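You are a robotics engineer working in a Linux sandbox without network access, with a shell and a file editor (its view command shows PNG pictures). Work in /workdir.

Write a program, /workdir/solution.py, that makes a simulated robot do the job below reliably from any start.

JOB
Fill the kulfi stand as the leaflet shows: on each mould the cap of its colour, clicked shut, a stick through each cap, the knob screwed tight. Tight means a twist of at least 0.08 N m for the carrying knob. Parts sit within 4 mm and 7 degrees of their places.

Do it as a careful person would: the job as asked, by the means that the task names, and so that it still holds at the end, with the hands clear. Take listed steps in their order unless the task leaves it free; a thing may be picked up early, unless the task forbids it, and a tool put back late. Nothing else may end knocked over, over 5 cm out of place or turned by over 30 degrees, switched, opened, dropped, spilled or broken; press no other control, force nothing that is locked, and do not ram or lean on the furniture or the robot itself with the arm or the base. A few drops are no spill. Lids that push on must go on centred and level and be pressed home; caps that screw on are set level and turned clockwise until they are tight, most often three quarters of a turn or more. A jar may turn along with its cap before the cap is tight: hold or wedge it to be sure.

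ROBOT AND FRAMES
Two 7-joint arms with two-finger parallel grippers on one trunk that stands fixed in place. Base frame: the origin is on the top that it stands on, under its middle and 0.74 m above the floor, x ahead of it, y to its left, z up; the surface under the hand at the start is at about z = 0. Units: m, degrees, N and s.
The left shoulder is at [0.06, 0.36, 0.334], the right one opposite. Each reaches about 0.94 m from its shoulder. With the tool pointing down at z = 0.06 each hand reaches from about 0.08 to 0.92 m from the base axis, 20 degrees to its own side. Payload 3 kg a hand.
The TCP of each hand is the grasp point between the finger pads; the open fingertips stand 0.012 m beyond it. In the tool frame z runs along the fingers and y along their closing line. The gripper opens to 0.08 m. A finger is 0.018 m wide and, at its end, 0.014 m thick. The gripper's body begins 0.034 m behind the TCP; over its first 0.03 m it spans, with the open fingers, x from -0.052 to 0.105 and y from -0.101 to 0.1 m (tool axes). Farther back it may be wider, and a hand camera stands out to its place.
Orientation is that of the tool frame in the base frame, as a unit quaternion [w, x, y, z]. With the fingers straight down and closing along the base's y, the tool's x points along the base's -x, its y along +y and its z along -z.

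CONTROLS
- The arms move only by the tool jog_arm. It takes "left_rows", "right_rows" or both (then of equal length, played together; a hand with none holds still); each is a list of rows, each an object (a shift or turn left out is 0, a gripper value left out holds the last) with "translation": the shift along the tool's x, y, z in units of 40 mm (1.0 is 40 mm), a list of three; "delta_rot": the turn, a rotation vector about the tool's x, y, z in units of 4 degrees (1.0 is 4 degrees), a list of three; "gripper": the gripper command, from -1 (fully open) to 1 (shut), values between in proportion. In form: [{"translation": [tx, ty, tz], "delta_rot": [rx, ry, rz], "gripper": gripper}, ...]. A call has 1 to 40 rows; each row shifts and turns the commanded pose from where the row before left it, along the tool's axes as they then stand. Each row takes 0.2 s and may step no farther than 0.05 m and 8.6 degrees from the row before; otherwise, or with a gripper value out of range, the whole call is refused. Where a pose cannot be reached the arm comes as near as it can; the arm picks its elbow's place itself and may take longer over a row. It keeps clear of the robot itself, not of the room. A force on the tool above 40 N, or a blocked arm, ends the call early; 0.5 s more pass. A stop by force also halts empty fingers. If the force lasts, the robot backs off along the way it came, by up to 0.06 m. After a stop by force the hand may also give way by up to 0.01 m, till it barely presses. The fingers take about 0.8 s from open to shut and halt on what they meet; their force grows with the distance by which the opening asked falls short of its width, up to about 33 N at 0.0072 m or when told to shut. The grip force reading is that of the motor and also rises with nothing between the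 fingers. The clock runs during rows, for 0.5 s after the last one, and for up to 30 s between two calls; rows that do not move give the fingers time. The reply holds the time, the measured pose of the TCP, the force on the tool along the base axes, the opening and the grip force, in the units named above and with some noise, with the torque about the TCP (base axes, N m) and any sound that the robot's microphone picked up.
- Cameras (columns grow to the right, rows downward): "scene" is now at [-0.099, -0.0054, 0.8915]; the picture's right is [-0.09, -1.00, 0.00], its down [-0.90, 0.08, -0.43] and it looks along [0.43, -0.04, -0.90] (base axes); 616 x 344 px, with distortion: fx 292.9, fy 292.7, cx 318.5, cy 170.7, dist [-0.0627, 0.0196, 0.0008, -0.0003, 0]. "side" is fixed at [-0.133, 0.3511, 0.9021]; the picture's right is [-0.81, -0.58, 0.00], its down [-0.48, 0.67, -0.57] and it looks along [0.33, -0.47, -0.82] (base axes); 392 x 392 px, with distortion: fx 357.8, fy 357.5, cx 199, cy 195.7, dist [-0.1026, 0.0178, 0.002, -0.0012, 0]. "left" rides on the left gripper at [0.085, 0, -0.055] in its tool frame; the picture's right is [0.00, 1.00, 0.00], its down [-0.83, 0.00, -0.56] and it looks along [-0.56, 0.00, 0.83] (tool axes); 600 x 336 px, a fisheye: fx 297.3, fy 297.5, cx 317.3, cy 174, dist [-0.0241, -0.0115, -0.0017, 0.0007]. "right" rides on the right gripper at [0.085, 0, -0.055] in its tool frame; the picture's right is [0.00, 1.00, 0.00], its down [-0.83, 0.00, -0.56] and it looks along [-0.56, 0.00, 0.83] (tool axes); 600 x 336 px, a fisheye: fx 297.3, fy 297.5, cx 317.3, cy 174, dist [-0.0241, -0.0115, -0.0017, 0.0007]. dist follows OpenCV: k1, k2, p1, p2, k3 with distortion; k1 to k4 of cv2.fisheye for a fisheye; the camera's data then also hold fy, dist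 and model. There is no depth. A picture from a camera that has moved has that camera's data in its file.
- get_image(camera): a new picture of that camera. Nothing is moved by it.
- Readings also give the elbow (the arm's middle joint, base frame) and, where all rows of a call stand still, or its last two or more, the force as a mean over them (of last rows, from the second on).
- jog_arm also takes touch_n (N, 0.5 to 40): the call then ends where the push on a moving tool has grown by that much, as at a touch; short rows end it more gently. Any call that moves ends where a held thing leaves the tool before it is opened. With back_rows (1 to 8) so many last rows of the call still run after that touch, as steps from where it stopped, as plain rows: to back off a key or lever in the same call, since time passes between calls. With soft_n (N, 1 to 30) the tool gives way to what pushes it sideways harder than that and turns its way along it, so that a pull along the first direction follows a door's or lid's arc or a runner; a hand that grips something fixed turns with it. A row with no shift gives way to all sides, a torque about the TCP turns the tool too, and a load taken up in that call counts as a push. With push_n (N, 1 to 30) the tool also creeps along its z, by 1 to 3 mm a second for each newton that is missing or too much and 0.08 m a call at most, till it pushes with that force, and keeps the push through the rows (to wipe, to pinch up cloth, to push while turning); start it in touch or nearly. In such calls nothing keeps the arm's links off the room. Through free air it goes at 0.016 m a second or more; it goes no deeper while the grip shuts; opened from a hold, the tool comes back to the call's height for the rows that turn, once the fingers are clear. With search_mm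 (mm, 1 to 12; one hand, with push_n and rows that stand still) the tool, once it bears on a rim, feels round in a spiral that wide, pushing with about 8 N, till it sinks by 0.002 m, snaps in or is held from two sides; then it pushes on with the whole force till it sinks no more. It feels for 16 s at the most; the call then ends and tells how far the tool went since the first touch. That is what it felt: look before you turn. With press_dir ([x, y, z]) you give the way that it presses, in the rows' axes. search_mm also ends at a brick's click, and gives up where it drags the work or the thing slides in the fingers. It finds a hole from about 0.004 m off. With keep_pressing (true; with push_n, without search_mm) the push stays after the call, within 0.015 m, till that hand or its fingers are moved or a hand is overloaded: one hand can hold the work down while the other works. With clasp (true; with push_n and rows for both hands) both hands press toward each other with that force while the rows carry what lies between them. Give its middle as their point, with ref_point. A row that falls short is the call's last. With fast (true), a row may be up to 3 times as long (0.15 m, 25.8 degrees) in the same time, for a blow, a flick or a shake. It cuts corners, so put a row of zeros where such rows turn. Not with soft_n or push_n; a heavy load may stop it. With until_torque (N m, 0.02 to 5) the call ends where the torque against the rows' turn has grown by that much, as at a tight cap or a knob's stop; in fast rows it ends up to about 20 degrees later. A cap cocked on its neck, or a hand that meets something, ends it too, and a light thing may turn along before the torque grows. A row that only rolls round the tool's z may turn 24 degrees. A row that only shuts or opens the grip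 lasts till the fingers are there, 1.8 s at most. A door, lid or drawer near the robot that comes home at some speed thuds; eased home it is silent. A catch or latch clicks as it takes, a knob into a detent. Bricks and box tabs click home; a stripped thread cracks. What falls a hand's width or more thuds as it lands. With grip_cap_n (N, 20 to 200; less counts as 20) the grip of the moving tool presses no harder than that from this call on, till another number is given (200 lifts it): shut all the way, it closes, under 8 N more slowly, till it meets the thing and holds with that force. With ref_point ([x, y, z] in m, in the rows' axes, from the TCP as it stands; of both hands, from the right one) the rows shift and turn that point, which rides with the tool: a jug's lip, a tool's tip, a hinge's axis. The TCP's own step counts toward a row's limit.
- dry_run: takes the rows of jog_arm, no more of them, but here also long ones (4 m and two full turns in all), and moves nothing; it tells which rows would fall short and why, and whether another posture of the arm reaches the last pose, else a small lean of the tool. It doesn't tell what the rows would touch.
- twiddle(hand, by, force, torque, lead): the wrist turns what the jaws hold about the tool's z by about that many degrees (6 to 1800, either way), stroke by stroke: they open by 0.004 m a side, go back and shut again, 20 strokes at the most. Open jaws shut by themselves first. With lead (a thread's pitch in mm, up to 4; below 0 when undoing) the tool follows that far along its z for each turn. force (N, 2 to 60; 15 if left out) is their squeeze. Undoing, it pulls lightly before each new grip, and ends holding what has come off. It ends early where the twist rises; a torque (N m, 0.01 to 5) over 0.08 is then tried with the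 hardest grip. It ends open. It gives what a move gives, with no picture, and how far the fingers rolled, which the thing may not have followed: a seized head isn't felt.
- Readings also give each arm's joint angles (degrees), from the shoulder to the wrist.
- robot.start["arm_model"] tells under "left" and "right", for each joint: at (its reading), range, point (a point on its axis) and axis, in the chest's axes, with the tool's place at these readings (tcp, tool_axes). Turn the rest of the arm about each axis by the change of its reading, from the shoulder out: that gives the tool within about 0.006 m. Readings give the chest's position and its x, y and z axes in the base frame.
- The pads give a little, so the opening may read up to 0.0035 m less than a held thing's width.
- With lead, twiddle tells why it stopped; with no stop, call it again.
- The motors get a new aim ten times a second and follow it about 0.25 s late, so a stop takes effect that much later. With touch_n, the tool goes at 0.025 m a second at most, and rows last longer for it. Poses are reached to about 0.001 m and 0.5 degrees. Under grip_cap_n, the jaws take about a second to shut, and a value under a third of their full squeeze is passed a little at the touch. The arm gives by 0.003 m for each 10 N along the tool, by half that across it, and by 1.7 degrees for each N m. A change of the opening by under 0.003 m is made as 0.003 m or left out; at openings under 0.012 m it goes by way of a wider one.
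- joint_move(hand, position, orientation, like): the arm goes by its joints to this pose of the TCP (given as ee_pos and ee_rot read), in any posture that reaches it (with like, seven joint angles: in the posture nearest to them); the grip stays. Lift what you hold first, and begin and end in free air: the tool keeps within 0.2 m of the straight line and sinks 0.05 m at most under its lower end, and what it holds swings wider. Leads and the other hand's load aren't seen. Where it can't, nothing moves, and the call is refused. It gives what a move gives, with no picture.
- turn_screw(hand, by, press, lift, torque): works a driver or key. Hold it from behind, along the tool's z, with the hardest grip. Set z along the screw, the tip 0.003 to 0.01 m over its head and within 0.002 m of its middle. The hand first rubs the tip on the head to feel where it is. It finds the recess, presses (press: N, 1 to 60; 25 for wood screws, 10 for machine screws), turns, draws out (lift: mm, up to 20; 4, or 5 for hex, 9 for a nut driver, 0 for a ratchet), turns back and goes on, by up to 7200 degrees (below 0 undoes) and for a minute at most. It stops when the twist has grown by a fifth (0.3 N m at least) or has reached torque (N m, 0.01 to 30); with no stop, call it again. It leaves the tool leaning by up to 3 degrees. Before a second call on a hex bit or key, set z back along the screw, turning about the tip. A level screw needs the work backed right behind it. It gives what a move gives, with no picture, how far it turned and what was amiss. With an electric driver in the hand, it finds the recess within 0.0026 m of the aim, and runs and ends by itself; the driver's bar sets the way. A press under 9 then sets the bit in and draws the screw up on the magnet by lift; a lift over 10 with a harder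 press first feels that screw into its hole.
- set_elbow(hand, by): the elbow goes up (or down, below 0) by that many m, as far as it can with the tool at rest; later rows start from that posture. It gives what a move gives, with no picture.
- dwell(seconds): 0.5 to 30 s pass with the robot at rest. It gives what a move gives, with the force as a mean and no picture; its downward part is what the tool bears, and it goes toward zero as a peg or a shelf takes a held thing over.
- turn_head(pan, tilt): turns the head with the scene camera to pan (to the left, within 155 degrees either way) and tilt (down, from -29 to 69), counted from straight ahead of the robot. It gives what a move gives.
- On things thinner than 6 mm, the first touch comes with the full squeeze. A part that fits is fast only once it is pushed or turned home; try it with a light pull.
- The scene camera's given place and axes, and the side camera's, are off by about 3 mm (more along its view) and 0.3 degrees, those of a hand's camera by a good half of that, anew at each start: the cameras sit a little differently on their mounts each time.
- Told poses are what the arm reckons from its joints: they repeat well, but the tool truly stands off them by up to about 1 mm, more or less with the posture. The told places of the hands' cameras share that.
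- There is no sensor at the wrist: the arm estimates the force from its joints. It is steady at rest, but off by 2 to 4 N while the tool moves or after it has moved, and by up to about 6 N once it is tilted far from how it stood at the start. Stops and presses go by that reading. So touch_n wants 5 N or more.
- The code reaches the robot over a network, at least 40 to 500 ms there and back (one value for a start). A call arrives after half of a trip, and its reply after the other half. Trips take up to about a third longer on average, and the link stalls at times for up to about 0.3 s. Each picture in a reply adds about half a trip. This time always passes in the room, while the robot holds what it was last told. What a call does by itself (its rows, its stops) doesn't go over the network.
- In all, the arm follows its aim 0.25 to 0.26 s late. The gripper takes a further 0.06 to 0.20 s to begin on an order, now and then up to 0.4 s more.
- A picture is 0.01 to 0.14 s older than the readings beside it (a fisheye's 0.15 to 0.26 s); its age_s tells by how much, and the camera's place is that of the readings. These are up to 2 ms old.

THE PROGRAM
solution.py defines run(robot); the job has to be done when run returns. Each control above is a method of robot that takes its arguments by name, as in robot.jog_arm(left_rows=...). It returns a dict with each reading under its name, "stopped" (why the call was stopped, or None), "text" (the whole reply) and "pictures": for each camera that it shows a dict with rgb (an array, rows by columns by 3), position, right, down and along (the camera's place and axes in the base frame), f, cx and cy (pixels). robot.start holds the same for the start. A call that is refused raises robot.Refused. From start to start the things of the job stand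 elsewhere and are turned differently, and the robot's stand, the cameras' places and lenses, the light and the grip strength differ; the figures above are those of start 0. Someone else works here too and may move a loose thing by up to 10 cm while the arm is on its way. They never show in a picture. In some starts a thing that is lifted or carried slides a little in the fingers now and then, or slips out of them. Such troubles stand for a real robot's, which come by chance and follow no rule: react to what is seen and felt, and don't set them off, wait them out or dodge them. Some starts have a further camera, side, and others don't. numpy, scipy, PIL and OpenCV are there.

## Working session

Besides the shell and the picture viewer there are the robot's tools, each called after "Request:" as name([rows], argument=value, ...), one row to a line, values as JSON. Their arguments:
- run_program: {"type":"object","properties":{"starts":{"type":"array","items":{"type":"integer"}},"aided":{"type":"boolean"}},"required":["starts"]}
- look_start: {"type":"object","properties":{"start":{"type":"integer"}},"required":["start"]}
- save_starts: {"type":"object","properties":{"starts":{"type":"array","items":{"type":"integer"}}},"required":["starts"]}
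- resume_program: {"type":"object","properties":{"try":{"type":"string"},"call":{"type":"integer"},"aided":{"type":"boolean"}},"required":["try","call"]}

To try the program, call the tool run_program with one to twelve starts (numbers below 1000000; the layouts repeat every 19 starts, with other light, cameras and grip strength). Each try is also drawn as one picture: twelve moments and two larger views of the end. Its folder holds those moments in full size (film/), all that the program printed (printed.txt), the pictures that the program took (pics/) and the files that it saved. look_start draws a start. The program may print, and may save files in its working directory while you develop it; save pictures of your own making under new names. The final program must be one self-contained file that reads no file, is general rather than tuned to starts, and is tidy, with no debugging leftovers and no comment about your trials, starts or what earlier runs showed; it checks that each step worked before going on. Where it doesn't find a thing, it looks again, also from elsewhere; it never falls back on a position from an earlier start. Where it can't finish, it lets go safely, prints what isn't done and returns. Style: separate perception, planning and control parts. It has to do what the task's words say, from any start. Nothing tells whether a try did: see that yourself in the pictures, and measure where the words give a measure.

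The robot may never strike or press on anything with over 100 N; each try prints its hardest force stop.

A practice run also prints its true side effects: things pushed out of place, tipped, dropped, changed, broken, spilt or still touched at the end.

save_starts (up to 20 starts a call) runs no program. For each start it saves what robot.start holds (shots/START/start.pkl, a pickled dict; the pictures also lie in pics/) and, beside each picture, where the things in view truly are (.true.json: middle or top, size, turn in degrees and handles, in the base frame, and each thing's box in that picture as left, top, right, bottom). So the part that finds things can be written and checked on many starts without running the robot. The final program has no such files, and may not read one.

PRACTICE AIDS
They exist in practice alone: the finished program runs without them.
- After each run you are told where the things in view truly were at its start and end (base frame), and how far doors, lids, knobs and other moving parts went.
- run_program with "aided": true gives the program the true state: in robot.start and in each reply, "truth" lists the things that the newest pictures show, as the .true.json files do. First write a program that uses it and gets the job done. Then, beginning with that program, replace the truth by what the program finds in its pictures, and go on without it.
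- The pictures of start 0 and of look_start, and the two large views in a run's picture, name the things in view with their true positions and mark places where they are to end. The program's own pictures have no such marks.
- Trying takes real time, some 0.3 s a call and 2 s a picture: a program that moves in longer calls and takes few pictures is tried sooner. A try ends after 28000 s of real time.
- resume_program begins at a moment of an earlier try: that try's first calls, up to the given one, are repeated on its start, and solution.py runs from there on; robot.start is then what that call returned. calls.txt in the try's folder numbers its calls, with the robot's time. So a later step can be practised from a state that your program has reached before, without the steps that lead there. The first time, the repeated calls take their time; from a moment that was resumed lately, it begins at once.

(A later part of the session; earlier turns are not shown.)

```bash
cd /workdir; ls; wc -l src/*; cat dev/build.sh; cat src/a_model.py
```

```text
dev
pics
runs
shots
solution.py
src
start0
  101 src/a_model.py
  244 src/b_vision.py
  351 src/c_scene.py
  435 src/d_planning.py
  139 src/e_control.py
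  341 src/f_job.py
 1611 total
#!/bin/bash
# usage: build.sh [extra dev files]   (no args: clean final build)
cd /workdir; cat src/[a-z]_*.py "$@" > solution.py; python3 -c "import ast;ast.parse(open('solution.py').read())"
"""Fills the kulfi stand as its leaflet shows: moulds, caps, knob, sticks.

The parts of this file: the model of the things, perception, planning, control, and the job.
Lengths are in metres and angles in degrees; places are in the base frame unless told otherwise.
"""
from contextlib import suppress
from dataclasses import dataclass, replace

import cv2
import numpy as np
from scipy.optimize import linear_sum_assignment
from scipy.spatial.transform import Rotation

# ======================================================================================
# Model: the things of the job and the hand
# ======================================================================================

HANDS = ("left", "right")
UP = np.array([0.0, 0.0, 1.0])

# The leaflet's view from above, counter-clockwise from the ring at the front.
COLOURS = ("yellow", "green", "pink", "white", "purple")


@dataclass(frozen=True)
class Shape:
    """A round solid, as (height, radius) pairs measured from its foot."""
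    outline: tuple            # its outer profile, from the bottom up
    circles: tuple            # the rims and colour borders that show in a picture
    flanks: tuple = ()        # the pieces of the outline whose sides show as straight edges
    bore: tuple = (1.0, 0.0)  # hollow from this height up, within this radius

    @property
    def height(self):
        return self.outline[-1][0]

    @property
    def radius(self):
        return max(r for _, r in self.outline)


MOULD = Shape(outline=((0.0, 0.0125), (0.051, 0.0188), (0.071, 0.021), (0.088, 0.021)),
              circles=((0.088, 0.021), (0.071, 0.021), (0.051, 0.0188), (0.0, 0.0125)),
              flanks=(0, 1, 2), bore=(0.075, 0.0203))
CAP = Shape(outline=((0.0, 0.025), (0.013, 0.025), (0.0131, 0.008), (0.023, 0.008)),
            circles=((0.0, 0.025), (0.013, 0.025), (0.023, 0.008), (0.0131, 0.008), (0.021, 0.0035)),
            flanks=(0, 2), bore=(0.0, 0.0))
KNOB = Shape(outline=((0.0, 0.0075), (0.0179, 0.0075), (0.018, 0.016), (0.030, 0.016)),
             circles=((0.0, 0.0075), (0.018, 0.016), (0.030, 0.016)), flanks=(0, 2))
STICK = Shape(outline=((0.0, 0.003), (0.14, 0.003)), circles=((0.0, 0.003), (0.14, 0.003)), flanks=(0,))
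STICK_SIDES = replace(STICK, circles=())
STICK_BEVEL = 0.001
HOLDER = Shape(outline=((0.0, 0.01), (0.029, 0.01)), circles=((0.0, 0.01), (0.029, 0.01)), flanks=(0,))
DISC = Shape(outline=((0.0, 0.092), (0.009, 0.092)), circles=((0.0, 0.092), (0.009, 0.092)))
RING = Shape(outline=((0.046, 0.0214), (0.054, 0.0214)),
             circles=((0.046, 0.0214), (0.054, 0.0214), (0.046, 0.0178)), bore=(0.0, 0.0178))
CUP = Shape(outline=((0.009, 0.016), (0.017, 0.016)), circles=((0.017, 0.016), (0.017, 0.0137)), bore=(0.0, 0.0137))
POST = Shape(outline=((0.009, 0.006), (0.135, 0.006), (0.1351, 0.003), (0.147, 0.003)),
             circles=((0.135, 0.006), (0.147, 0.003)), flanks=(0, 2))
RING_CIRCLE = 0.064
TRAY_SIZE = np.array([0.315, 0.296])
TRAY_FLOOR, TRAY_RIM = 0.004, 0.012
LEAFLET_WIDTH = 0.44


@dataclass(frozen=True, eq=False)
class Kind:
    """What the parts of one kind share. Heights are measured from the part's foot."""
    name: str
    shape: Shape
    rim: tuple        # (height, radius) of the circle by which it is found from above
    patch: tuple      # (height, radius) of a circle on which it shows its colour
    tints: dict       # by colour: log(red / green) and log(yellow / blue), against the fingers' grey
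    lightness: tuple  # the least and the most, as the log of its ratio to the fingers' grey
    grasp: float      # where the TCP is when it is held
    width: float      # what the jaws read when they hold it
    opening: float    # how far the jaws open round it
    seat: float       # how high its foot stands above the table when it is home
    short: float      # how far short of that it may rest when it has just been set on
    ledges: tuple     # the heights above the table of the rims that its foot must pass, from the top down


MOULDS = Kind("mould", MOULD, rim=(0.088, 0.021), patch=(0.088, 0.008), lightness=(-0.4, 1.0),
              tints={"yellow": (0.18, 0.88), "green": (-0.11, 0.40), "pink": (0.30, 0.10),
                     "white": (0.07, 0.15), "purple": (0.28, -0.20)},
              grasp=0.079, width=0.0422, opening=0.064, seat=0.012, short=0.003, ledges=(0.054, 0.017))
CAPS = Kind("cap", CAP, rim=(0.013, 0.025), patch=(0.013, 0.017), lightness=(-0.6, 1.0),
            tints={"yellow": (0.23, 1.25), "green": (-0.52, 0.32), "pink": (0.59, 0.08),
                   "white": (0.03, 0.05), "purple": (0.43, -0.42)},
            grasp=0.0145, width=0.0496, opening=0.068, seat=0.090, short=0.005, ledges=(0.100,))
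KNOBS = Kind("knob", KNOB, rim=(0.028, 0.016), patch=(0.030, 0.008), lightness=(-3.0, -0.6),
             tints={"black": (0.0, 0.0)},
             grasp=0.0245, width=0.0322, opening=0.054, seat=0.135, short=0.009, ledges=(0.147,))
STICKS = Kind("stick", STICK, rim=(0.029, 0.01), patch=(0.1, 0.0), lightness=(-0.8, 1.0),
              tints={"bamboo": (0.2, 0.5)},
              grasp=0.131, width=0.0055, opening=0.028, seat=0.016, short=0.006, ledges=(0.113,))
BELOW = {CAPS: MOULDS, STICKS: CAPS}

# The job's steps in the leaflet's order: a kind of part, and the colour of its place.
STEPS = ([(MOULDS, colour) for colour in COLOURS] + [(CAPS, colour) for colour in COLOURS] + [(KNOBS, "black")]
         + [(STICKS, colour) for colour in COLOURS])
```

```bash
cd /workdir; cat src/b_vision.py
```

```text
def unit(v):
    return v / np.maximum(np.linalg.norm(v, axis=-1, keepdims=True), 1e-12)


@dataclass
class Body:
    """A shape at a place: its foot and the direction of its axis."""
    shape: Shape
    foot: np.ndarray
    axis: np.ndarray

    def at(self, height):
        return self.foot + height * self.axis

    def moved(self, motion):
        rot, shift = motion
        return Body(self.shape, rot @ self.foot + shift, rot @ self.axis)

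    def contains(self, points, skin=0.0004):
        """Whether the points lie inside the solid by more than the skin."""
        rel = points - self.foot
        height = rel @ self.axis
        radius = np.sqrt(np.maximum((rel ** 2).sum(-1) - height ** 2, 0.0))
        heights, radii = zip(*self.shape.outline)
        hollow = (height > self.shape.bore[0]) & (radius < self.shape.bore[1] + skin)
        return ((height > heights[0] + skin) & (height < heights[-1] - skin)
                & (radius < np.interp(height, heights, radii) - skin) & ~hollow)

    def contour(self, eye, spacing):
        """Points on the body's edges as seen from the eye, and the edges' directions there."""
        rel = eye - self.foot
        eye_height = rel @ self.axis
        sideways = rel - eye_height * self.axis
        front = unit(sideways + 1e-9)
        side = np.cross(self.axis, front)
        points, tangents = [], []
        for height, radius in self.shape.circles:
            count = int(np.clip(2 * np.pi * radius / spacing, 10, 120))
            angle = np.linspace(0, 2 * np.pi, count, endpoint=False)[:, None]
            points.append(self.at(height) + radius * (np.cos(angle) * front + np.sin(angle) * side))
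            tangents.append(np.cos(angle) * side - np.sin(angle) * front)
        for i in self.shape.flanks:
            (low, low_radius), (high, high_radius) = self.shape.outline[i:i + 2]
            slope = (high_radius - low_radius) / (high - low)
            cos = (low_radius + slope * (eye_height - low)) / max(np.linalg.norm(sideways), 1e-6)
            if abs(cos) >= 1:
                continue
            for sin in (-np.sqrt(1 - cos ** 2), np.sqrt(1 - cos ** 2)):
                out = cos * front + sin * side
                start, end = self.at(low) + low_radius * out, self.at(high) + high_radius * out
                seen_length = np.linalg.norm(np.cross(end - start, unit(eye - (start + end) / 2)))
                count = max(int(seen_length / spacing), 1)
                points.append(start + (end - start) * ((np.arange(count) + 0.5) / count)[:, None])
                tangents.append(np.tile(unit(end - start), (count, 1)))
        return np.vstack(points), np.vstack(tangents)


# ======================================================================================
# Perception: pictures, edges, and the fitting of bodies to them
# ======================================================================================

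CAMERA_MOUNT = np.array([0.085, 0.0, -0.055])
CAMERA_AXES = np.array([[0.0, 1.0, 0.0], [-0.8269, 0.0, -0.5624], [-0.5624, 0.0, 0.8269]])
# One finger's corners (x, y beyond the pad's face, z) and the straight edges of its pad, tool axes.
FINGER_CORNERS = np.array([[x, y, z] for x in (-0.0105, 0.0105) for y, z in
                           ((0.0, 0.012), (0.0145, 0.012), (0.0, -0.007), (0.034, -0.022), (0.012, -0.034),
                            (0.034, -0.034))])
PAD_EDGES = np.array([[(0.0088, 0.002, 0.01035), (0.0088, 0.00862, 0.01035)],
                      [(0.0088, 0.00962, 0.00885), (0.0088, 0.00962, -0.00419)],
                      [(0.0068, 0.00761, -0.00569), (-0.0068, 0.00761, -0.00569)],
                      [(-0.0088, 0.002, -0.00467), (-0.0088, 0.00762, -0.00467)]])
STILL = (np.eye(3), np.zeros(3))
TRIALS = np.random.default_rng(0).standard_normal((1200, 6))


class View:
    """A picture of a hand camera, with the place it was taken from."""

    def __init__(self, picture, tcp, opening, mount):
        self.rgb = np.asarray(picture["rgb"], np.float32)
        self.axes = np.array([picture["right"], picture["down"], picture["along"]], float)
        self.focal = np.array([picture["f"], picture["fy"]], float)
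        self.centre = np.array([picture["cx"], picture["cy"]], float)
        self.distortion = np.array(picture["dist"], float)
        self.tcp = np.array(tcp, float)
        self.tool = self.axes.T @ CAMERA_AXES
        self.eye = self.tcp + self.tool @ mount
        self.opening = opening
        smooth = cv2.GaussianBlur(self.rgb, (0, 0), 0.7)
        self.gradient = [cv2.Scharr(smooth, cv2.CV_32F, dx, 1 - dx) / 32 for dx in (1, 0)]
        grain = np.median(np.linalg.norm(self.gradient[0], axis=2))
        self.faint = 1.2 + 1.5 * grain
        self.free = self._free_pixels()

    def _free_pixels(self):
        """Where the picture shows the room: inside the lens's circle and beside the fingers."""
        free = np.zeros(self.rgb.shape[:2], np.uint8)
        cv2.circle(free, tuple(int(c) for c in self.centre), int(self.focal[0]), 1, -1)
        free[:2], free[-2:], free[:, :2], free[:, -2:] = 0, 0, 0, 0
        for side in (-1, 1):
            corners = (FINGER_CORNERS + [0, self.opening / 2, 0]) * [1, side, 1]
            outline = self.project(self.tcp + corners @ self.tool.T)
            cv2.fillConvexPoly(free, cv2.convexHull(np.round(outline).astype(np.int32)), 0)
        return free.astype(bool)

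    def project(self, points):
        local = (points - self.eye) @ self.axes.T
        off_axis = np.hypot(local[..., 0], local[..., 1]) + 1e-12
        angle = np.arctan2(off_axis, local[..., 2])
        bent = angle * np.polyval([*self.distortion[::-1], 1.0], np.minimum(angle, 1.3) ** 2)
        return local[..., :2] * (bent / off_axis)[..., None] * self.focal + self.centre

    def rays(self, pixels):
        flat = (pixels - self.centre) / self.focal
        bent = np.linalg.norm(flat, axis=-1) + 1e-12
        angle = bent
        for _ in range(4):
            angle = bent / np.polyval([*self.distortion[::-1], 1.0], angle ** 2)
        return np.concatenate([flat * (np.sin(angle) / bent)[..., None], np.cos(angle)[..., None]], -1) @ self.axes

    def on_plane(self, pixels, height):
        rays = self.rays(pixels)
        return self.eye + rays * ((height - self.eye[2]) / np.minimum(rays[..., 2], -1e-3))[..., None]

    def shows(self, points, bodies=()):
        """Which of the points are in the picture and hidden neither by a finger nor by a body."""
        column, row = np.round(self.project(points)).astype(int).T
        seen = self.free[np.clip(row, 0, self.free.shape[0] - 1), np.clip(column, 0, self.free.shape[1] - 1)]
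        towards = unit(self.eye - points)
        for body in bodies:
            reach = np.hypot(body.shape.height / 2, body.shape.radius)
            middle = body.at(body.shape.height / 2) - points
            along = (middle * towards).sum(1)
            near = seen & (along > -reach) & (np.linalg.norm(np.cross(middle, towards), axis=1) < reach)
            if near.any():
                steps = np.maximum(along[near, None] + np.arange(-reach, reach, 0.0012), 0.0)
                seen[near] = ~body.contains(points[near, None] + steps[..., None] * towards[near, None]).any(1)
        return seen

    def sample(self, image, pixels):
        pixels = pixels.astype(np.float32)
        return cv2.remap(image, pixels[..., 0], pixels[..., 1], cv2.INTER_LINEAR)

    def tints(self, pixels):
        """The colours at the pixels against the fingers' grey: two log ratios of the channels, and the lightness."""
        fingers = np.array([[0.0088, side * (self.opening / 2 + 0.012), z]
                            for side in (-1, 1) for z in (-0.002, 0.002, 0.005, 0.008)])
        grey = np.median(self.sample(self.rgb, self.project(self.tcp + fingers @ self.tool.T)[None])[0], 0)
        red, green, blue = np.moveaxis(np.log((self.sample(self.rgb, pixels) + 5) / (grey + 5)), -1, 0)
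        return np.stack([red - green, (red + green) / 2 - blue, (red + green + blue) / 3], -1)

    def edges_across(self, pixels, normals, reach, keep=6):
        """The offsets (px) along each normal at which an edge crosses it, and how clear each is (0 to 1)."""
        offsets = np.arange(-reach - 1, reach + 1.01, 0.5)
        along = normals[:, ::-1] * [1, -1]
        line = pixels[:, None] + offsets[:, None] * normals[:, None]
        gx, gy = (sum(self.sample(g, line + k * along[:, None]) for k in (-1, 0, 1)) / 3 for g in self.gradient)
        across = np.linalg.norm(gx * normals[:, None, :1] + gy * normals[:, None, 1:], axis=2)
        lengthwise = np.linalg.norm(gx * along[:, None, :1] + gy * along[:, None, 1:], axis=2)
        smooth = across[:, :-2] + 2 * across[:, 1:-1] + across[:, 2:]
        before, here, after = smooth[:, :-2], smooth[:, 1:-1], smooth[:, 2:]
        strength = np.maximum(across - 1.5 * lengthwise, 0)[:, 2:-2] * ((here > before) & (here >= after))
        place = offsets[2:-2] + 0.25 * (before - after) / np.minimum(before - 2 * here + after, -1e-6)
        best = np.argsort(-strength, axis=1)[:, :keep]
        strength = np.take_along_axis(strength, best, 1)
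        return np.take_along_axis(place, best, 1), strength ** 2 / (strength ** 2 + self.faint ** 2)


def visible_contour(view, bodies, others=()):
    """The edge points of the bodies that the view shows, with the edges' directions."""
    spacing = 3.5 * np.linalg.norm(bodies[0].at(bodies[0].shape.height / 2) - view.eye) / view.focal[0]
    points, tangents = (np.vstack(part) for part in zip(*(body.contour(view.eye, spacing) for body in bodies)))
    seen = view.shows(points, [*bodies, *others])
    return points[seen], tangents[seen]


def image_normals(view, points, tangents):
    pixels = view.project(points)
    along = unit(view.project(points + 1e-5 * tangents) - pixels)
    return pixels, along[:, ::-1] * [1, -1]


def fit_motion(view, contour, pivot, frame, spread, reach):
    """The rigid motion that lays a contour onto the picture's edges, and the share of it that they bear out.

    contour(motion) gives points and directions. spread tells how far the motion is expected to go: three
    shifts along the frame's axes (m) and three turns about them through the pivot (degrees). The search
    begins reach pixels wide and narrows down.
    """
    scale = np.r_[spread[:3], np.radians(spread[3:])]
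    state, motion, support = np.zeros(6), STILL, 0.0
    widths = [w for w in (3.0, 1.6, 0.9) if w <= reach / 3.5] + [0.6, 0.6]
    for width in widths:
        points, tangents = contour(motion)
        if len(points) < 12:
            return motion, 0.0
        pixels, normals = image_normals(view, points, tangents)
        pull = np.stack([((view.project(points + 1e-5 * axis) - pixels) * normals).sum(1) / 1e-5
                         for axis in np.eye(3)], 1)
        lever = points - (motion[0] @ pivot + motion[1])
        jacobian = np.hstack([pull @ frame, np.cross(lever, pull) @ frame]) * scale
        offsets, clarity = view.edges_across(pixels, normals, reach)
        weight = 60.0 / len(points)
        step = np.zeros(6)
        if width > 0.6:
            stiffness = jacobian.T @ jacobian / len(points) / (0.4 * reach) ** 2 + np.eye(6) / 1.5 ** 2
            trials = np.vstack([step, TRIALS @ np.linalg.cholesky(np.linalg.inv(stiffness)).T * (scale > 0)])
            miss = ((trials @ jacobian.T)[..., None] - offsets).astype(np.float32) / width
            score = (clarity * np.maximum(1 - miss ** 2 / 6, 0) ** 3).max(2).sum(1)
            step = trials[np.argmax(weight * score - 0.5 * ((state + trials) ** 2).sum(1))]
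        for _ in range(4):
            miss = offsets - (jacobian @ step)[:, None]
            match = clarity * np.exp(-0.5 * (miss / width) ** 2)
            miss = np.take_along_axis(miss, match.argmax(1)[:, None], 1)[:, 0]
            trust = match.max(1) * weight / width ** 2
            step = step + np.linalg.solve(jacobian.T @ (jacobian * trust[:, None]) + np.eye(6),
                                          jacobian.T @ (trust * miss) - state - step)
        state = state + step
        rot = Rotation.from_rotvec(frame @ (state * scale)[3:]).as_matrix()
        motion = rot, pivot + frame @ (state * scale)[:3] - rot @ pivot
        support, reach = match.max(1).mean(), max(2.5 * width, 2.0)
    return motion, support


def fit_bodies(view, bodies, spread, reach, others=(), pivot=None, frame=np.eye(3)):
    """Fits bodies that move as one; gives their motion and the share of their contour that is borne out."""
    def contour(motion):
        return visible_contour(view, [body.moved(motion) for body in bodies], others)

    return fit_motion(view, contour, bodies[0].foot if pivot is None else pivot, frame, np.array(spread), reach)


def find_mount(view):
    """Where the camera truly sits in the tool's axes, from where the finger pads show; and the fit's support."""
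    share = np.linspace(0, 1, 10)[:, None, None]
    pad = (PAD_EDGES[:, 0] + share * (PAD_EDGES[:, 1] - PAD_EDGES[:, 0])).reshape(-1, 3) + [0, view.opening / 2, 0]
    along = np.tile(unit(PAD_EDGES[:, 1] - PAD_EDGES[:, 0]), (10, 1))
    points = view.tcp + np.vstack([pad, pad * [1, -1, 1]]) @ view.tool.T
    tangents = np.vstack([along, along * [1, -1, 1]]) @ view.tool.T
    (_, shift), support = fit_motion(view, lambda motion: (points + motion[1], tangents), view.tcp, view.tool,
                                     np.array([0.002, 0.002, 0.002, 0, 0, 0]), 20)
    return (view.eye - shift - view.tcp) @ view.tool, support
```

```bash
cd /workdir; cat src/c_scene.py
```

```text
# ======================================================================================
# Perception: finding the stand and the parts, and keeping track of them
# ======================================================================================

CELL = 0.002
LEAST_SCORE = 0.27
LEAST_SUPPORT = 0.19
SURE_SUPPORT = 0.26
GRID = np.stack(np.meshgrid(np.arange(0.04, 0.62, CELL), np.arange(-0.72, 0.72, CELL), indexing="ij"), -1)


def upright(shape, place, height=0.0):
    return Body(shape, np.array([place[0], place[1], height]), UP)


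def heading(angle):
    return np.stack([np.cos(np.radians(angle)), np.sin(np.radians(angle))], -1)


def circle(centre, radius, count=16):
    return centre + radius * np.c_[heading(np.arange(count) * 360 / count), np.zeros(count)]


def grid_in(view, height):
    """Where the grid's cells show in the view at this height, and how much the view counts for each."""
    points = np.concatenate([GRID, np.full(GRID.shape[:2] + (1,), height)], -1)
    pixels = view.project(points)
    steepness = unit(view.eye - points)[..., 2]
    return pixels, ((view.sample(view.free.astype(np.float32), pixels) > 0.99) * steepness ** 4).astype(np.float32)


def edges_on_grid(view, height, directions):
    """For each direction, how clearly the view shows a level edge across it in each cell; and the cells' weights."""
    pixels, weight = grid_in(view, height)
    flat = view.sample(cv2.GaussianBlur(view.rgb, (0, 0), 0.8), pixels)
    gx, gy = (cv2.Scharr(flat, cv2.CV_32F, dy, 1 - dy) / 32 for dy in (0, 1))
    xx, xy, yy = (gx * gx).sum(2), (gx * gy).sum(2), (gy * gy).sum(2)
    edges = []
    for cos, sin in directions.astype(np.float32):
        across = np.maximum(xx * cos * cos + 2 * xy * cos * sin + yy * sin * sin, 0)
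        edge = np.maximum(np.sqrt(across) - 1.5 * np.sqrt(np.maximum(xx + yy - across, 0)), 0) ** 2
        edges.append(np.float32(edge / (edge + (1.5 * view.faint) ** 2)))
    return np.array(edges), weight


def rim_votes(views, height, radius):
    """For each cell of the grid, how well the views bear out a level circle round it (0 to 1)."""
    votes, weights = np.zeros((2, *GRID.shape[:2]), np.float32)
    directions = heading(np.arange(0, 180, 12))
    for view in views:
        edges, weight = edges_on_grid(view, height, directions)
        own = np.zeros((*GRID.shape[:2], 2), np.float32)
        for edge, (cos, sin) in zip(edges, directions):
            for step in (radius / CELL, -radius / CELL):
                shift = np.array([[1, 0, step * sin], [0, 1, step * cos]])
                own += cv2.warpAffine(np.dstack([weight * edge, weight]), shift, edge.shape[::-1]) / 30
        votes += cv2.dilate(own[..., 0], np.ones((3, 3)))
        weights += own[..., 1]
    return votes / (weights + 0.2)


def stick_votes(views):
    """For each cell of the grid, how well the views bear out a thin, yellowish, upright rod on it (0 to 1)."""
    votes, weights = np.zeros((2, *GRID.shape[:2]), np.float32)
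    for view in views:
        yellow = cv2.GaussianBlur(view.rgb @ np.float32([1, 1, -2]), (0, 0), 1.0)
        ridge = cv2.morphologyEx(yellow, cv2.MORPH_TOPHAT, cv2.getStructuringElement(cv2.MORPH_ELLIPSE, (17, 17)))
        ridge = ridge ** 2 / (ridge ** 2 + 20 ** 2)
        for height in np.linspace(0.05, 0.135, 6):
            pixels, weight = grid_in(view, height)
            votes += weight * view.sample(ridge, pixels) / 6
            weights += weight / 6
    return votes / (weights + 0.2)


def peaks(votes, least, apart, count):
    """The best places on the grid, with their votes."""
    votes, found = cv2.GaussianBlur(votes, (0, 0), 0.8), []
    while len(found) < count and votes.max() > least:
        place = GRID[np.unravel_index(votes.argmax(), votes.shape)]
        found.append((place, float(votes.max())))
        votes = votes * (np.linalg.norm(GRID - place, axis=2) > apart)
    return found


@dataclass
class Stand:
    """The kulfi stand: its centre on the table, and the direction from there to the yellow mould's ring."""
    centre: np.ndarray
    angle: float

    def bearing(self, colour):
        return self.angle + 72 * COLOURS.index(colour)

    def place(self, colour):
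        """The middle of that colour's ring; for any other colour, the post."""
        return self.centre + RING_CIRCLE * heading(self.bearing(colour)) if colour in COLOURS else self.centre

    def bodies(self):
        return ([upright(DISC, self.centre), upright(POST, self.centre)]
                + [upright(shape, self.place(colour)) for colour in COLOURS for shape in (RING, CUP)])

    def moved(self, motion):
        rot, shift = motion
        return Stand(rot[:2, :2] @ self.centre + shift[:2], self.angle + np.degrees(np.arctan2(rot[1, 0], rot[0, 0])))


@dataclass
class Tray:
    centre: np.ndarray
    angle: float

    def beyond_rim(self, points):
        """How far outside the rim the points are, seen from above; below zero inside it."""
        local = (points[..., :2] - self.centre) @ heading(self.angle + np.array([0, 90])).T
        return (np.abs(local) - TRAY_SIZE / 2).max(-1)


@dataclass(eq=False)
class Part:
    """A part that is still to be fitted, where it was last seen."""
    kind: Kind
    colour: str
    body: Body

    def bodies(self):
        return [self.body] + [Body(HOLDER, self.body.foot, UP)] * (self.kind is STICKS)


def find_stand(views):
    """The stand, with the ring nearest to the robot taken for the front one; None if the views don't show it."""
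    discs = peaks(rim_votes(views, DISC.height, DISC.radius) * (GRID[..., 0] > 0.15), 0.45, 0.1, 1)
    if not discs:
        return None
    centre, angles = discs[0][0], np.arange(144.0, 216.0)
    cells = np.round((centre + RING_CIRCLE * heading(angles[:, None] + 72 * np.arange(5)) - GRID[0, 0]) / CELL)
    rims = [(RING.height, RING.radius)] + [(kind.seat + kind.rim[0], kind.rim[1]) for kind in (MOULDS, CAPS)]
    votes = cv2.GaussianBlur(np.max([rim_votes(views, *rim) for rim in rims], 0), (0, 0), 1.5)
    return Stand(centre, angles[cv2.remap(votes, *np.float32(cells.T[::-1]), cv2.INTER_LINEAR).sum(0).argmax()])


def find_trays(views):
    """The two trays, or those of them that the views show."""
    seen = [edges_on_grid(view, TRAY_RIM, np.eye(2)) for view in views]
    edges = sum(edge * weight for edge, weight in seen) / (sum(weight for _, weight in seen) + 0.1)
    edges, angles = [cv2.blur(edge, (3, 3)) for edge in edges], np.arange(-24.0, 24.1, 1.5)
    middle, votes = int(TRAY_SIZE.max() / CELL * 0.75), []
    for angle in angles:
        axes, vote = heading(angle + np.array([0, 90])), 0
        for i, edge in enumerate(edges):
            sides = (np.array([-0.5, 0.5])[:, None, None] * TRAY_SIZE[i] * axes[i]
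                     + np.linspace(-0.45, 0.45, 100)[:, None] * TRAY_SIZE[1 - i] * axes[1 - i])
            kernel = np.zeros((2 * middle + 1, 2 * middle + 1), np.float32)
            np.add.at(kernel, tuple(np.round(sides.reshape(-1, 2) / CELL).astype(int).T + middle), 1 / 400)
            vote = vote + cv2.filter2D(edge, -1, kernel, borderType=cv2.BORDER_CONSTANT)
        votes.append(vote)
    best = np.argmax(votes, 0)
    return [Tray(place, angles[best[tuple(np.round((place - GRID[0, 0]) / CELL).astype(int))]])
            for place, _ in peaks(np.max(votes, 0), 0.55, TRAY_SIZE.min(), 2)]


def find_leaflet(views):
    """The middle of the line on which the leaflet's white stands on the table; None if the views don't show it."""
    white, weights = np.zeros((2, *GRID.shape[:2]), np.float32)
    for view in views:
        pixels, weight = grid_in(view, 0.0)
        lightness = view.tints(pixels)[..., 2]
        if weight.any():
            white += weight * np.clip((lightness - np.percentile(lightness[weight > 0], 70)) / 0.3, 0, 1)
            weights += weight
    strip = cv2.blur(white / (weights + 0.01), (round(LEAFLET_WIDTH / CELL), 5))
    found = peaks((np.roll(strip, -3, 0) - np.roll(strip, 3, 0)) * (GRID[..., 0] > 0.44), 0.3, 0.1, 1)
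    return found[0][0] if found else None


def patch_of(kind, body):
    """Points at which a part shows its colour."""
    if kind is STICKS:
        return body.at(np.linspace(0.05, 0.13, 9)[:, None])
    return circle(body.at(kind.patch[0]), kind.patch[1])


def colour_likeness(view, kind, points):
    """How like each of the kind's colours the view is at the points (0 to 1)."""
    *tint, lightness = np.median(view.tints(view.project(points)[None])[0], 0)
    tints = np.array(list(kind.tints.values()))
    depth = np.linalg.norm(tints, axis=1)
    miss = np.linalg.norm(tints - tint, axis=1) / (0.09 + 0.27 * depth)
    off = np.maximum(kind.lightness[0] - 0.7 * depth - lightness, lightness - kind.lightness[1]).clip(0) / 0.2
    return np.exp(-0.5 * (miss ** 2 + off ** 2))


def find_parts(views, kind, colours, known):
    """The upright parts of a kind and of these colours that the views show, beside the known bodies."""
    votes = rim_votes(views, TRAY_FLOOR - 0.001 + kind.rim[0], kind.rim[1])
    if kind is STICKS:
        votes = np.sqrt(votes * stick_votes(views))
    votes = votes * (GRID[..., 0] < 0.53)
    for body in known:
        votes = votes * (np.linalg.norm(GRID - body.foot[:2], axis=2) > body.shape.radius + kind.rim[1] - 0.005)
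    bodies, scores = [], []
    for place, vote in peaks(votes, 0.3, 1.5 * kind.rim[1], 20):
        bodies.append(upright(kind.shape, place, TRAY_FLOOR))
        patch = patch_of(kind, bodies[-1])
        weights = np.array([view.shows(patch, known).all() * unit(view.eye - patch[0])[2] ** 4 for view in views])
        likeness = np.array([colour_likeness(view, kind, patch) for view in views])
        likeness = np.exp(weights @ np.log(likeness + 0.05) / (weights.sum() + 1e-6)) * (weights.sum() > 0.1)
        scores.append(vote * likeness[[list(kind.tints).index(colour) for colour in colours]])
    scores = np.reshape(scores, (len(bodies), len(colours)))
    return [Part(kind, colours[j], bodies[i]) for i, j in zip(*linear_sum_assignment(-scores))
            if scores[i, j] > LEAST_SCORE]


class Scene:
    """Where the stand and the loose parts were last seen, and what is on the stand."""

    def __init__(self):
        self.leaflet = None
        self.stand = None
        self.trays = []
        self.loose = []
        self.fitted = []   # the steps whose parts are on the stand
        self.vacated = []  # the parts that were taken, as they stood

    def standing(self, shape, place):
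        """A body of the shape that stands at the place, on a tray or on the table."""
        return upright(shape, place, TRAY_FLOOR * any(tray.beyond_rim(place) < 0 for tray in self.trays))

    def home(self, kind, colour):
        return upright(kind.shape, self.stand.place(colour), kind.seat)

    def receiver(self, kind, colour):
        """The body that is to take a part, where that can be seen on its own."""
        if kind is KNOBS:
            return upright(POST, self.stand.centre)
        return self.home(BELOW[kind], colour) if kind in BELOW else None

    def assembly(self):
        return self.stand.bodies() + [self.home(*step) for step in self.fitted] if self.stand else []

    def loose_bodies(self, without=None):
        return [body for part in self.loose if part is not without for body in part.bodies()]

    def candidates(self, kind, colour):
        return [part for part in self.loose if part.kind is kind and (kind is STICKS or part.colour == colour)]

    def free_places(self, kind):
        """Where a part of the kind can be stood: where one was taken from and nothing has come since."""
        return [part.body.foot for part in self.vacated if (part.kind is STICKS) == (kind is STICKS)
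                and all(np.linalg.norm((body.foot - part.body.foot)[:2]) > body.shape.radius + kind.shape.radius + 0.008
                        for body in self.assembly() + self.loose_bodies())]

    def take_survey(self, views):
        """Finds the stand and all loose parts anew."""
        if self.leaflet is None:
            self.leaflet = find_leaflet(views)
        stand = find_stand(views)
        if stand and self.stand:
            stand.angle += 72 * round((self.stand.angle - stand.angle) / 72)
        self.stand, self.trays, self.loose = stand or self.stand, max(find_trays(views), self.trays, key=len), []
        for kind in (CAPS, MOULDS, STICKS, KNOBS):
            colours = [colour if colour in kind.tints else next(iter(kind.tints))
                       for step_kind, colour in STEPS if step_kind is kind and (kind, colour) not in self.fitted]
            if colours:
                self.loose += find_parts(views, kind, colours, self.assembly() + self.loose_bodies())
        for part in self.loose:
            part.body = self.standing(part.kind.shape, part.body.foot)

    def track_part(self, view, part):
        """Sharpens a loose part's place; tells whether it is still there."""
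        others = self.assembly() + self.loose_bodies(without=part)
        motion, support = fit_bodies(view, part.bodies(), [0.003, 0.003, 0.0, 0, 0, 0], 10, others)
        body = part.body.moved(motion)
        patch = patch_of(part.kind, body)
        patch = patch[view.shows(patch, others)]
        if (support < (SURE_SUPPORT if part.kind is STICKS else LEAST_SUPPORT) or not len(patch)
                or colour_likeness(view, part.kind, patch)[list(part.kind.tints).index(part.colour)] < 0.25):
            return False
        part.body = body
        return True

    def track_stand(self, view, held=()):
        """Sharpens the stand's place; tells whether it is still there."""
        motion, support = fit_bodies(view, self.assembly(), [0.003, 0.003, 0, 0, 0, 3.0], 10,
                                     [*held, *self.loose_bodies()])
        if support >= LEAST_SUPPORT:
            self.stand = self.stand.moved(motion)
        return support >= LEAST_SUPPORT

    def locate(self, view, body, held=()):
        """Where a body of the assembly truly is, and the fit's support."""
        others = [other for other in self.assembly()
                  if other.shape is not body.shape or np.linalg.norm(other.foot - body.foot) > 0.01]
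        motion, support = fit_bodies(view, [body], [0.001, 0.001, 0, 0, 0, 0], 6, [*held, *others])
        return body.moved(motion), support

    def shows_home(self, view, kind, colour):
        """Whether the view shows that part in its place on the stand."""
        return self.track_stand(view) and self.locate(view, self.home(kind, colour))[1] >= SURE_SUPPORT


def stick_tip(view, body):
    """A ray to the lower end of a held stick, where its colour ends; None if it shows no end."""
    level = body.at((view.eye - body.foot) @ body.axis)
    line = level + STICK.radius * unit(view.eye - level) - body.axis / np.linspace(1 / 0.096, 1 / 0.6, 560)[:, None]
    colours = np.log(view.sample(view.rgb, view.project(line)[None])[0] + 8)
    change = colours - np.median(colours[:200], 0)
    shade = change.mean(1)
    unlike = np.hypot(np.linalg.norm(change - shade[:, None], axis=1) / 0.13, shade / 0.33)
    end = np.cumsum(1 - np.minimum(unlike, 2)).argmax()
    return unit(line[end] - view.eye) if 110 < end < len(line) - 20 else None


def stick_slide(view, body):
    """The motion by which a held stick has slid along the fingers, as the rim of its upper end shows it."""
    around = np.r_[-50:51:10, 130:231:10]
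    rim = body.at(STICK.height - STICK_BEVEL) + STICK.radius * heading(around) @ view.tool[:, :2].T
    tangents = heading(around + 90) @ view.tool[:, :2].T
    fits = [fit_motion(view, lambda motion: (rim + motion[1], tangents), view.tcp, view.tool,
                       np.array([0, 0.0002, slide, 0, 0, 0]), reach) for slide, reach in ((0.001, 6), (0.005, 30))]
    motion, support = fits[1] if fits[1][1] > fits[0][1] + 0.15 else fits[0]
    return motion if support > 0.4 else STILL


def track_held_stick(view, body):
    """As track_held, for a stick: its sides give its lean across the picture, and its two ends the rest."""
    tcp, tool = view.tcp, view.tool
    motion, support = fit_bodies(view, [replace(body, shape=STICK_SIDES)], [0, 0.0004, 0, 0.5, 0, 0], 8, [], tcp, tool)
    body = body.moved(motion)
    body = body.moved(stick_slide(view, body))
    ray = stick_tip(view, body)
    if support < LEAST_SUPPORT or ray is None:
        return None
    pivot = body.at((tcp - body.foot) @ body.axis)
    length = np.linalg.norm(pivot - body.foot)
    eye = view.eye - (STICK.radius - STICK_BEVEL) * tool[:, 0]
    nearest = eye + ray * ((pivot - eye) @ ray)
    foot = nearest + ray * np.sqrt(max(length ** 2 - ((nearest - pivot) ** 2).sum(), 0))
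    return Body(STICK, foot, unit(pivot - foot))


def track_held(view, body):
    """Where a part now sits between the fingers, having been where body says; None if it can't be made out."""
    if body.shape is STICK:
        return track_held_stick(view, body)
    fits = [fit_bodies(view, [body], [slide, 0.0004, slide, 0.2, turn, 0], reach, pivot=view.tcp, frame=view.tool)
            for slide, turn, reach in ((0.001, 0.7, 8), (0.004, 5.0, 30))]
    motion, support = fits[1] if fits[1][1] > fits[0][1] + 0.04 else fits[0]
    return body.moved(motion) if support >= LEAST_SUPPORT else None
```

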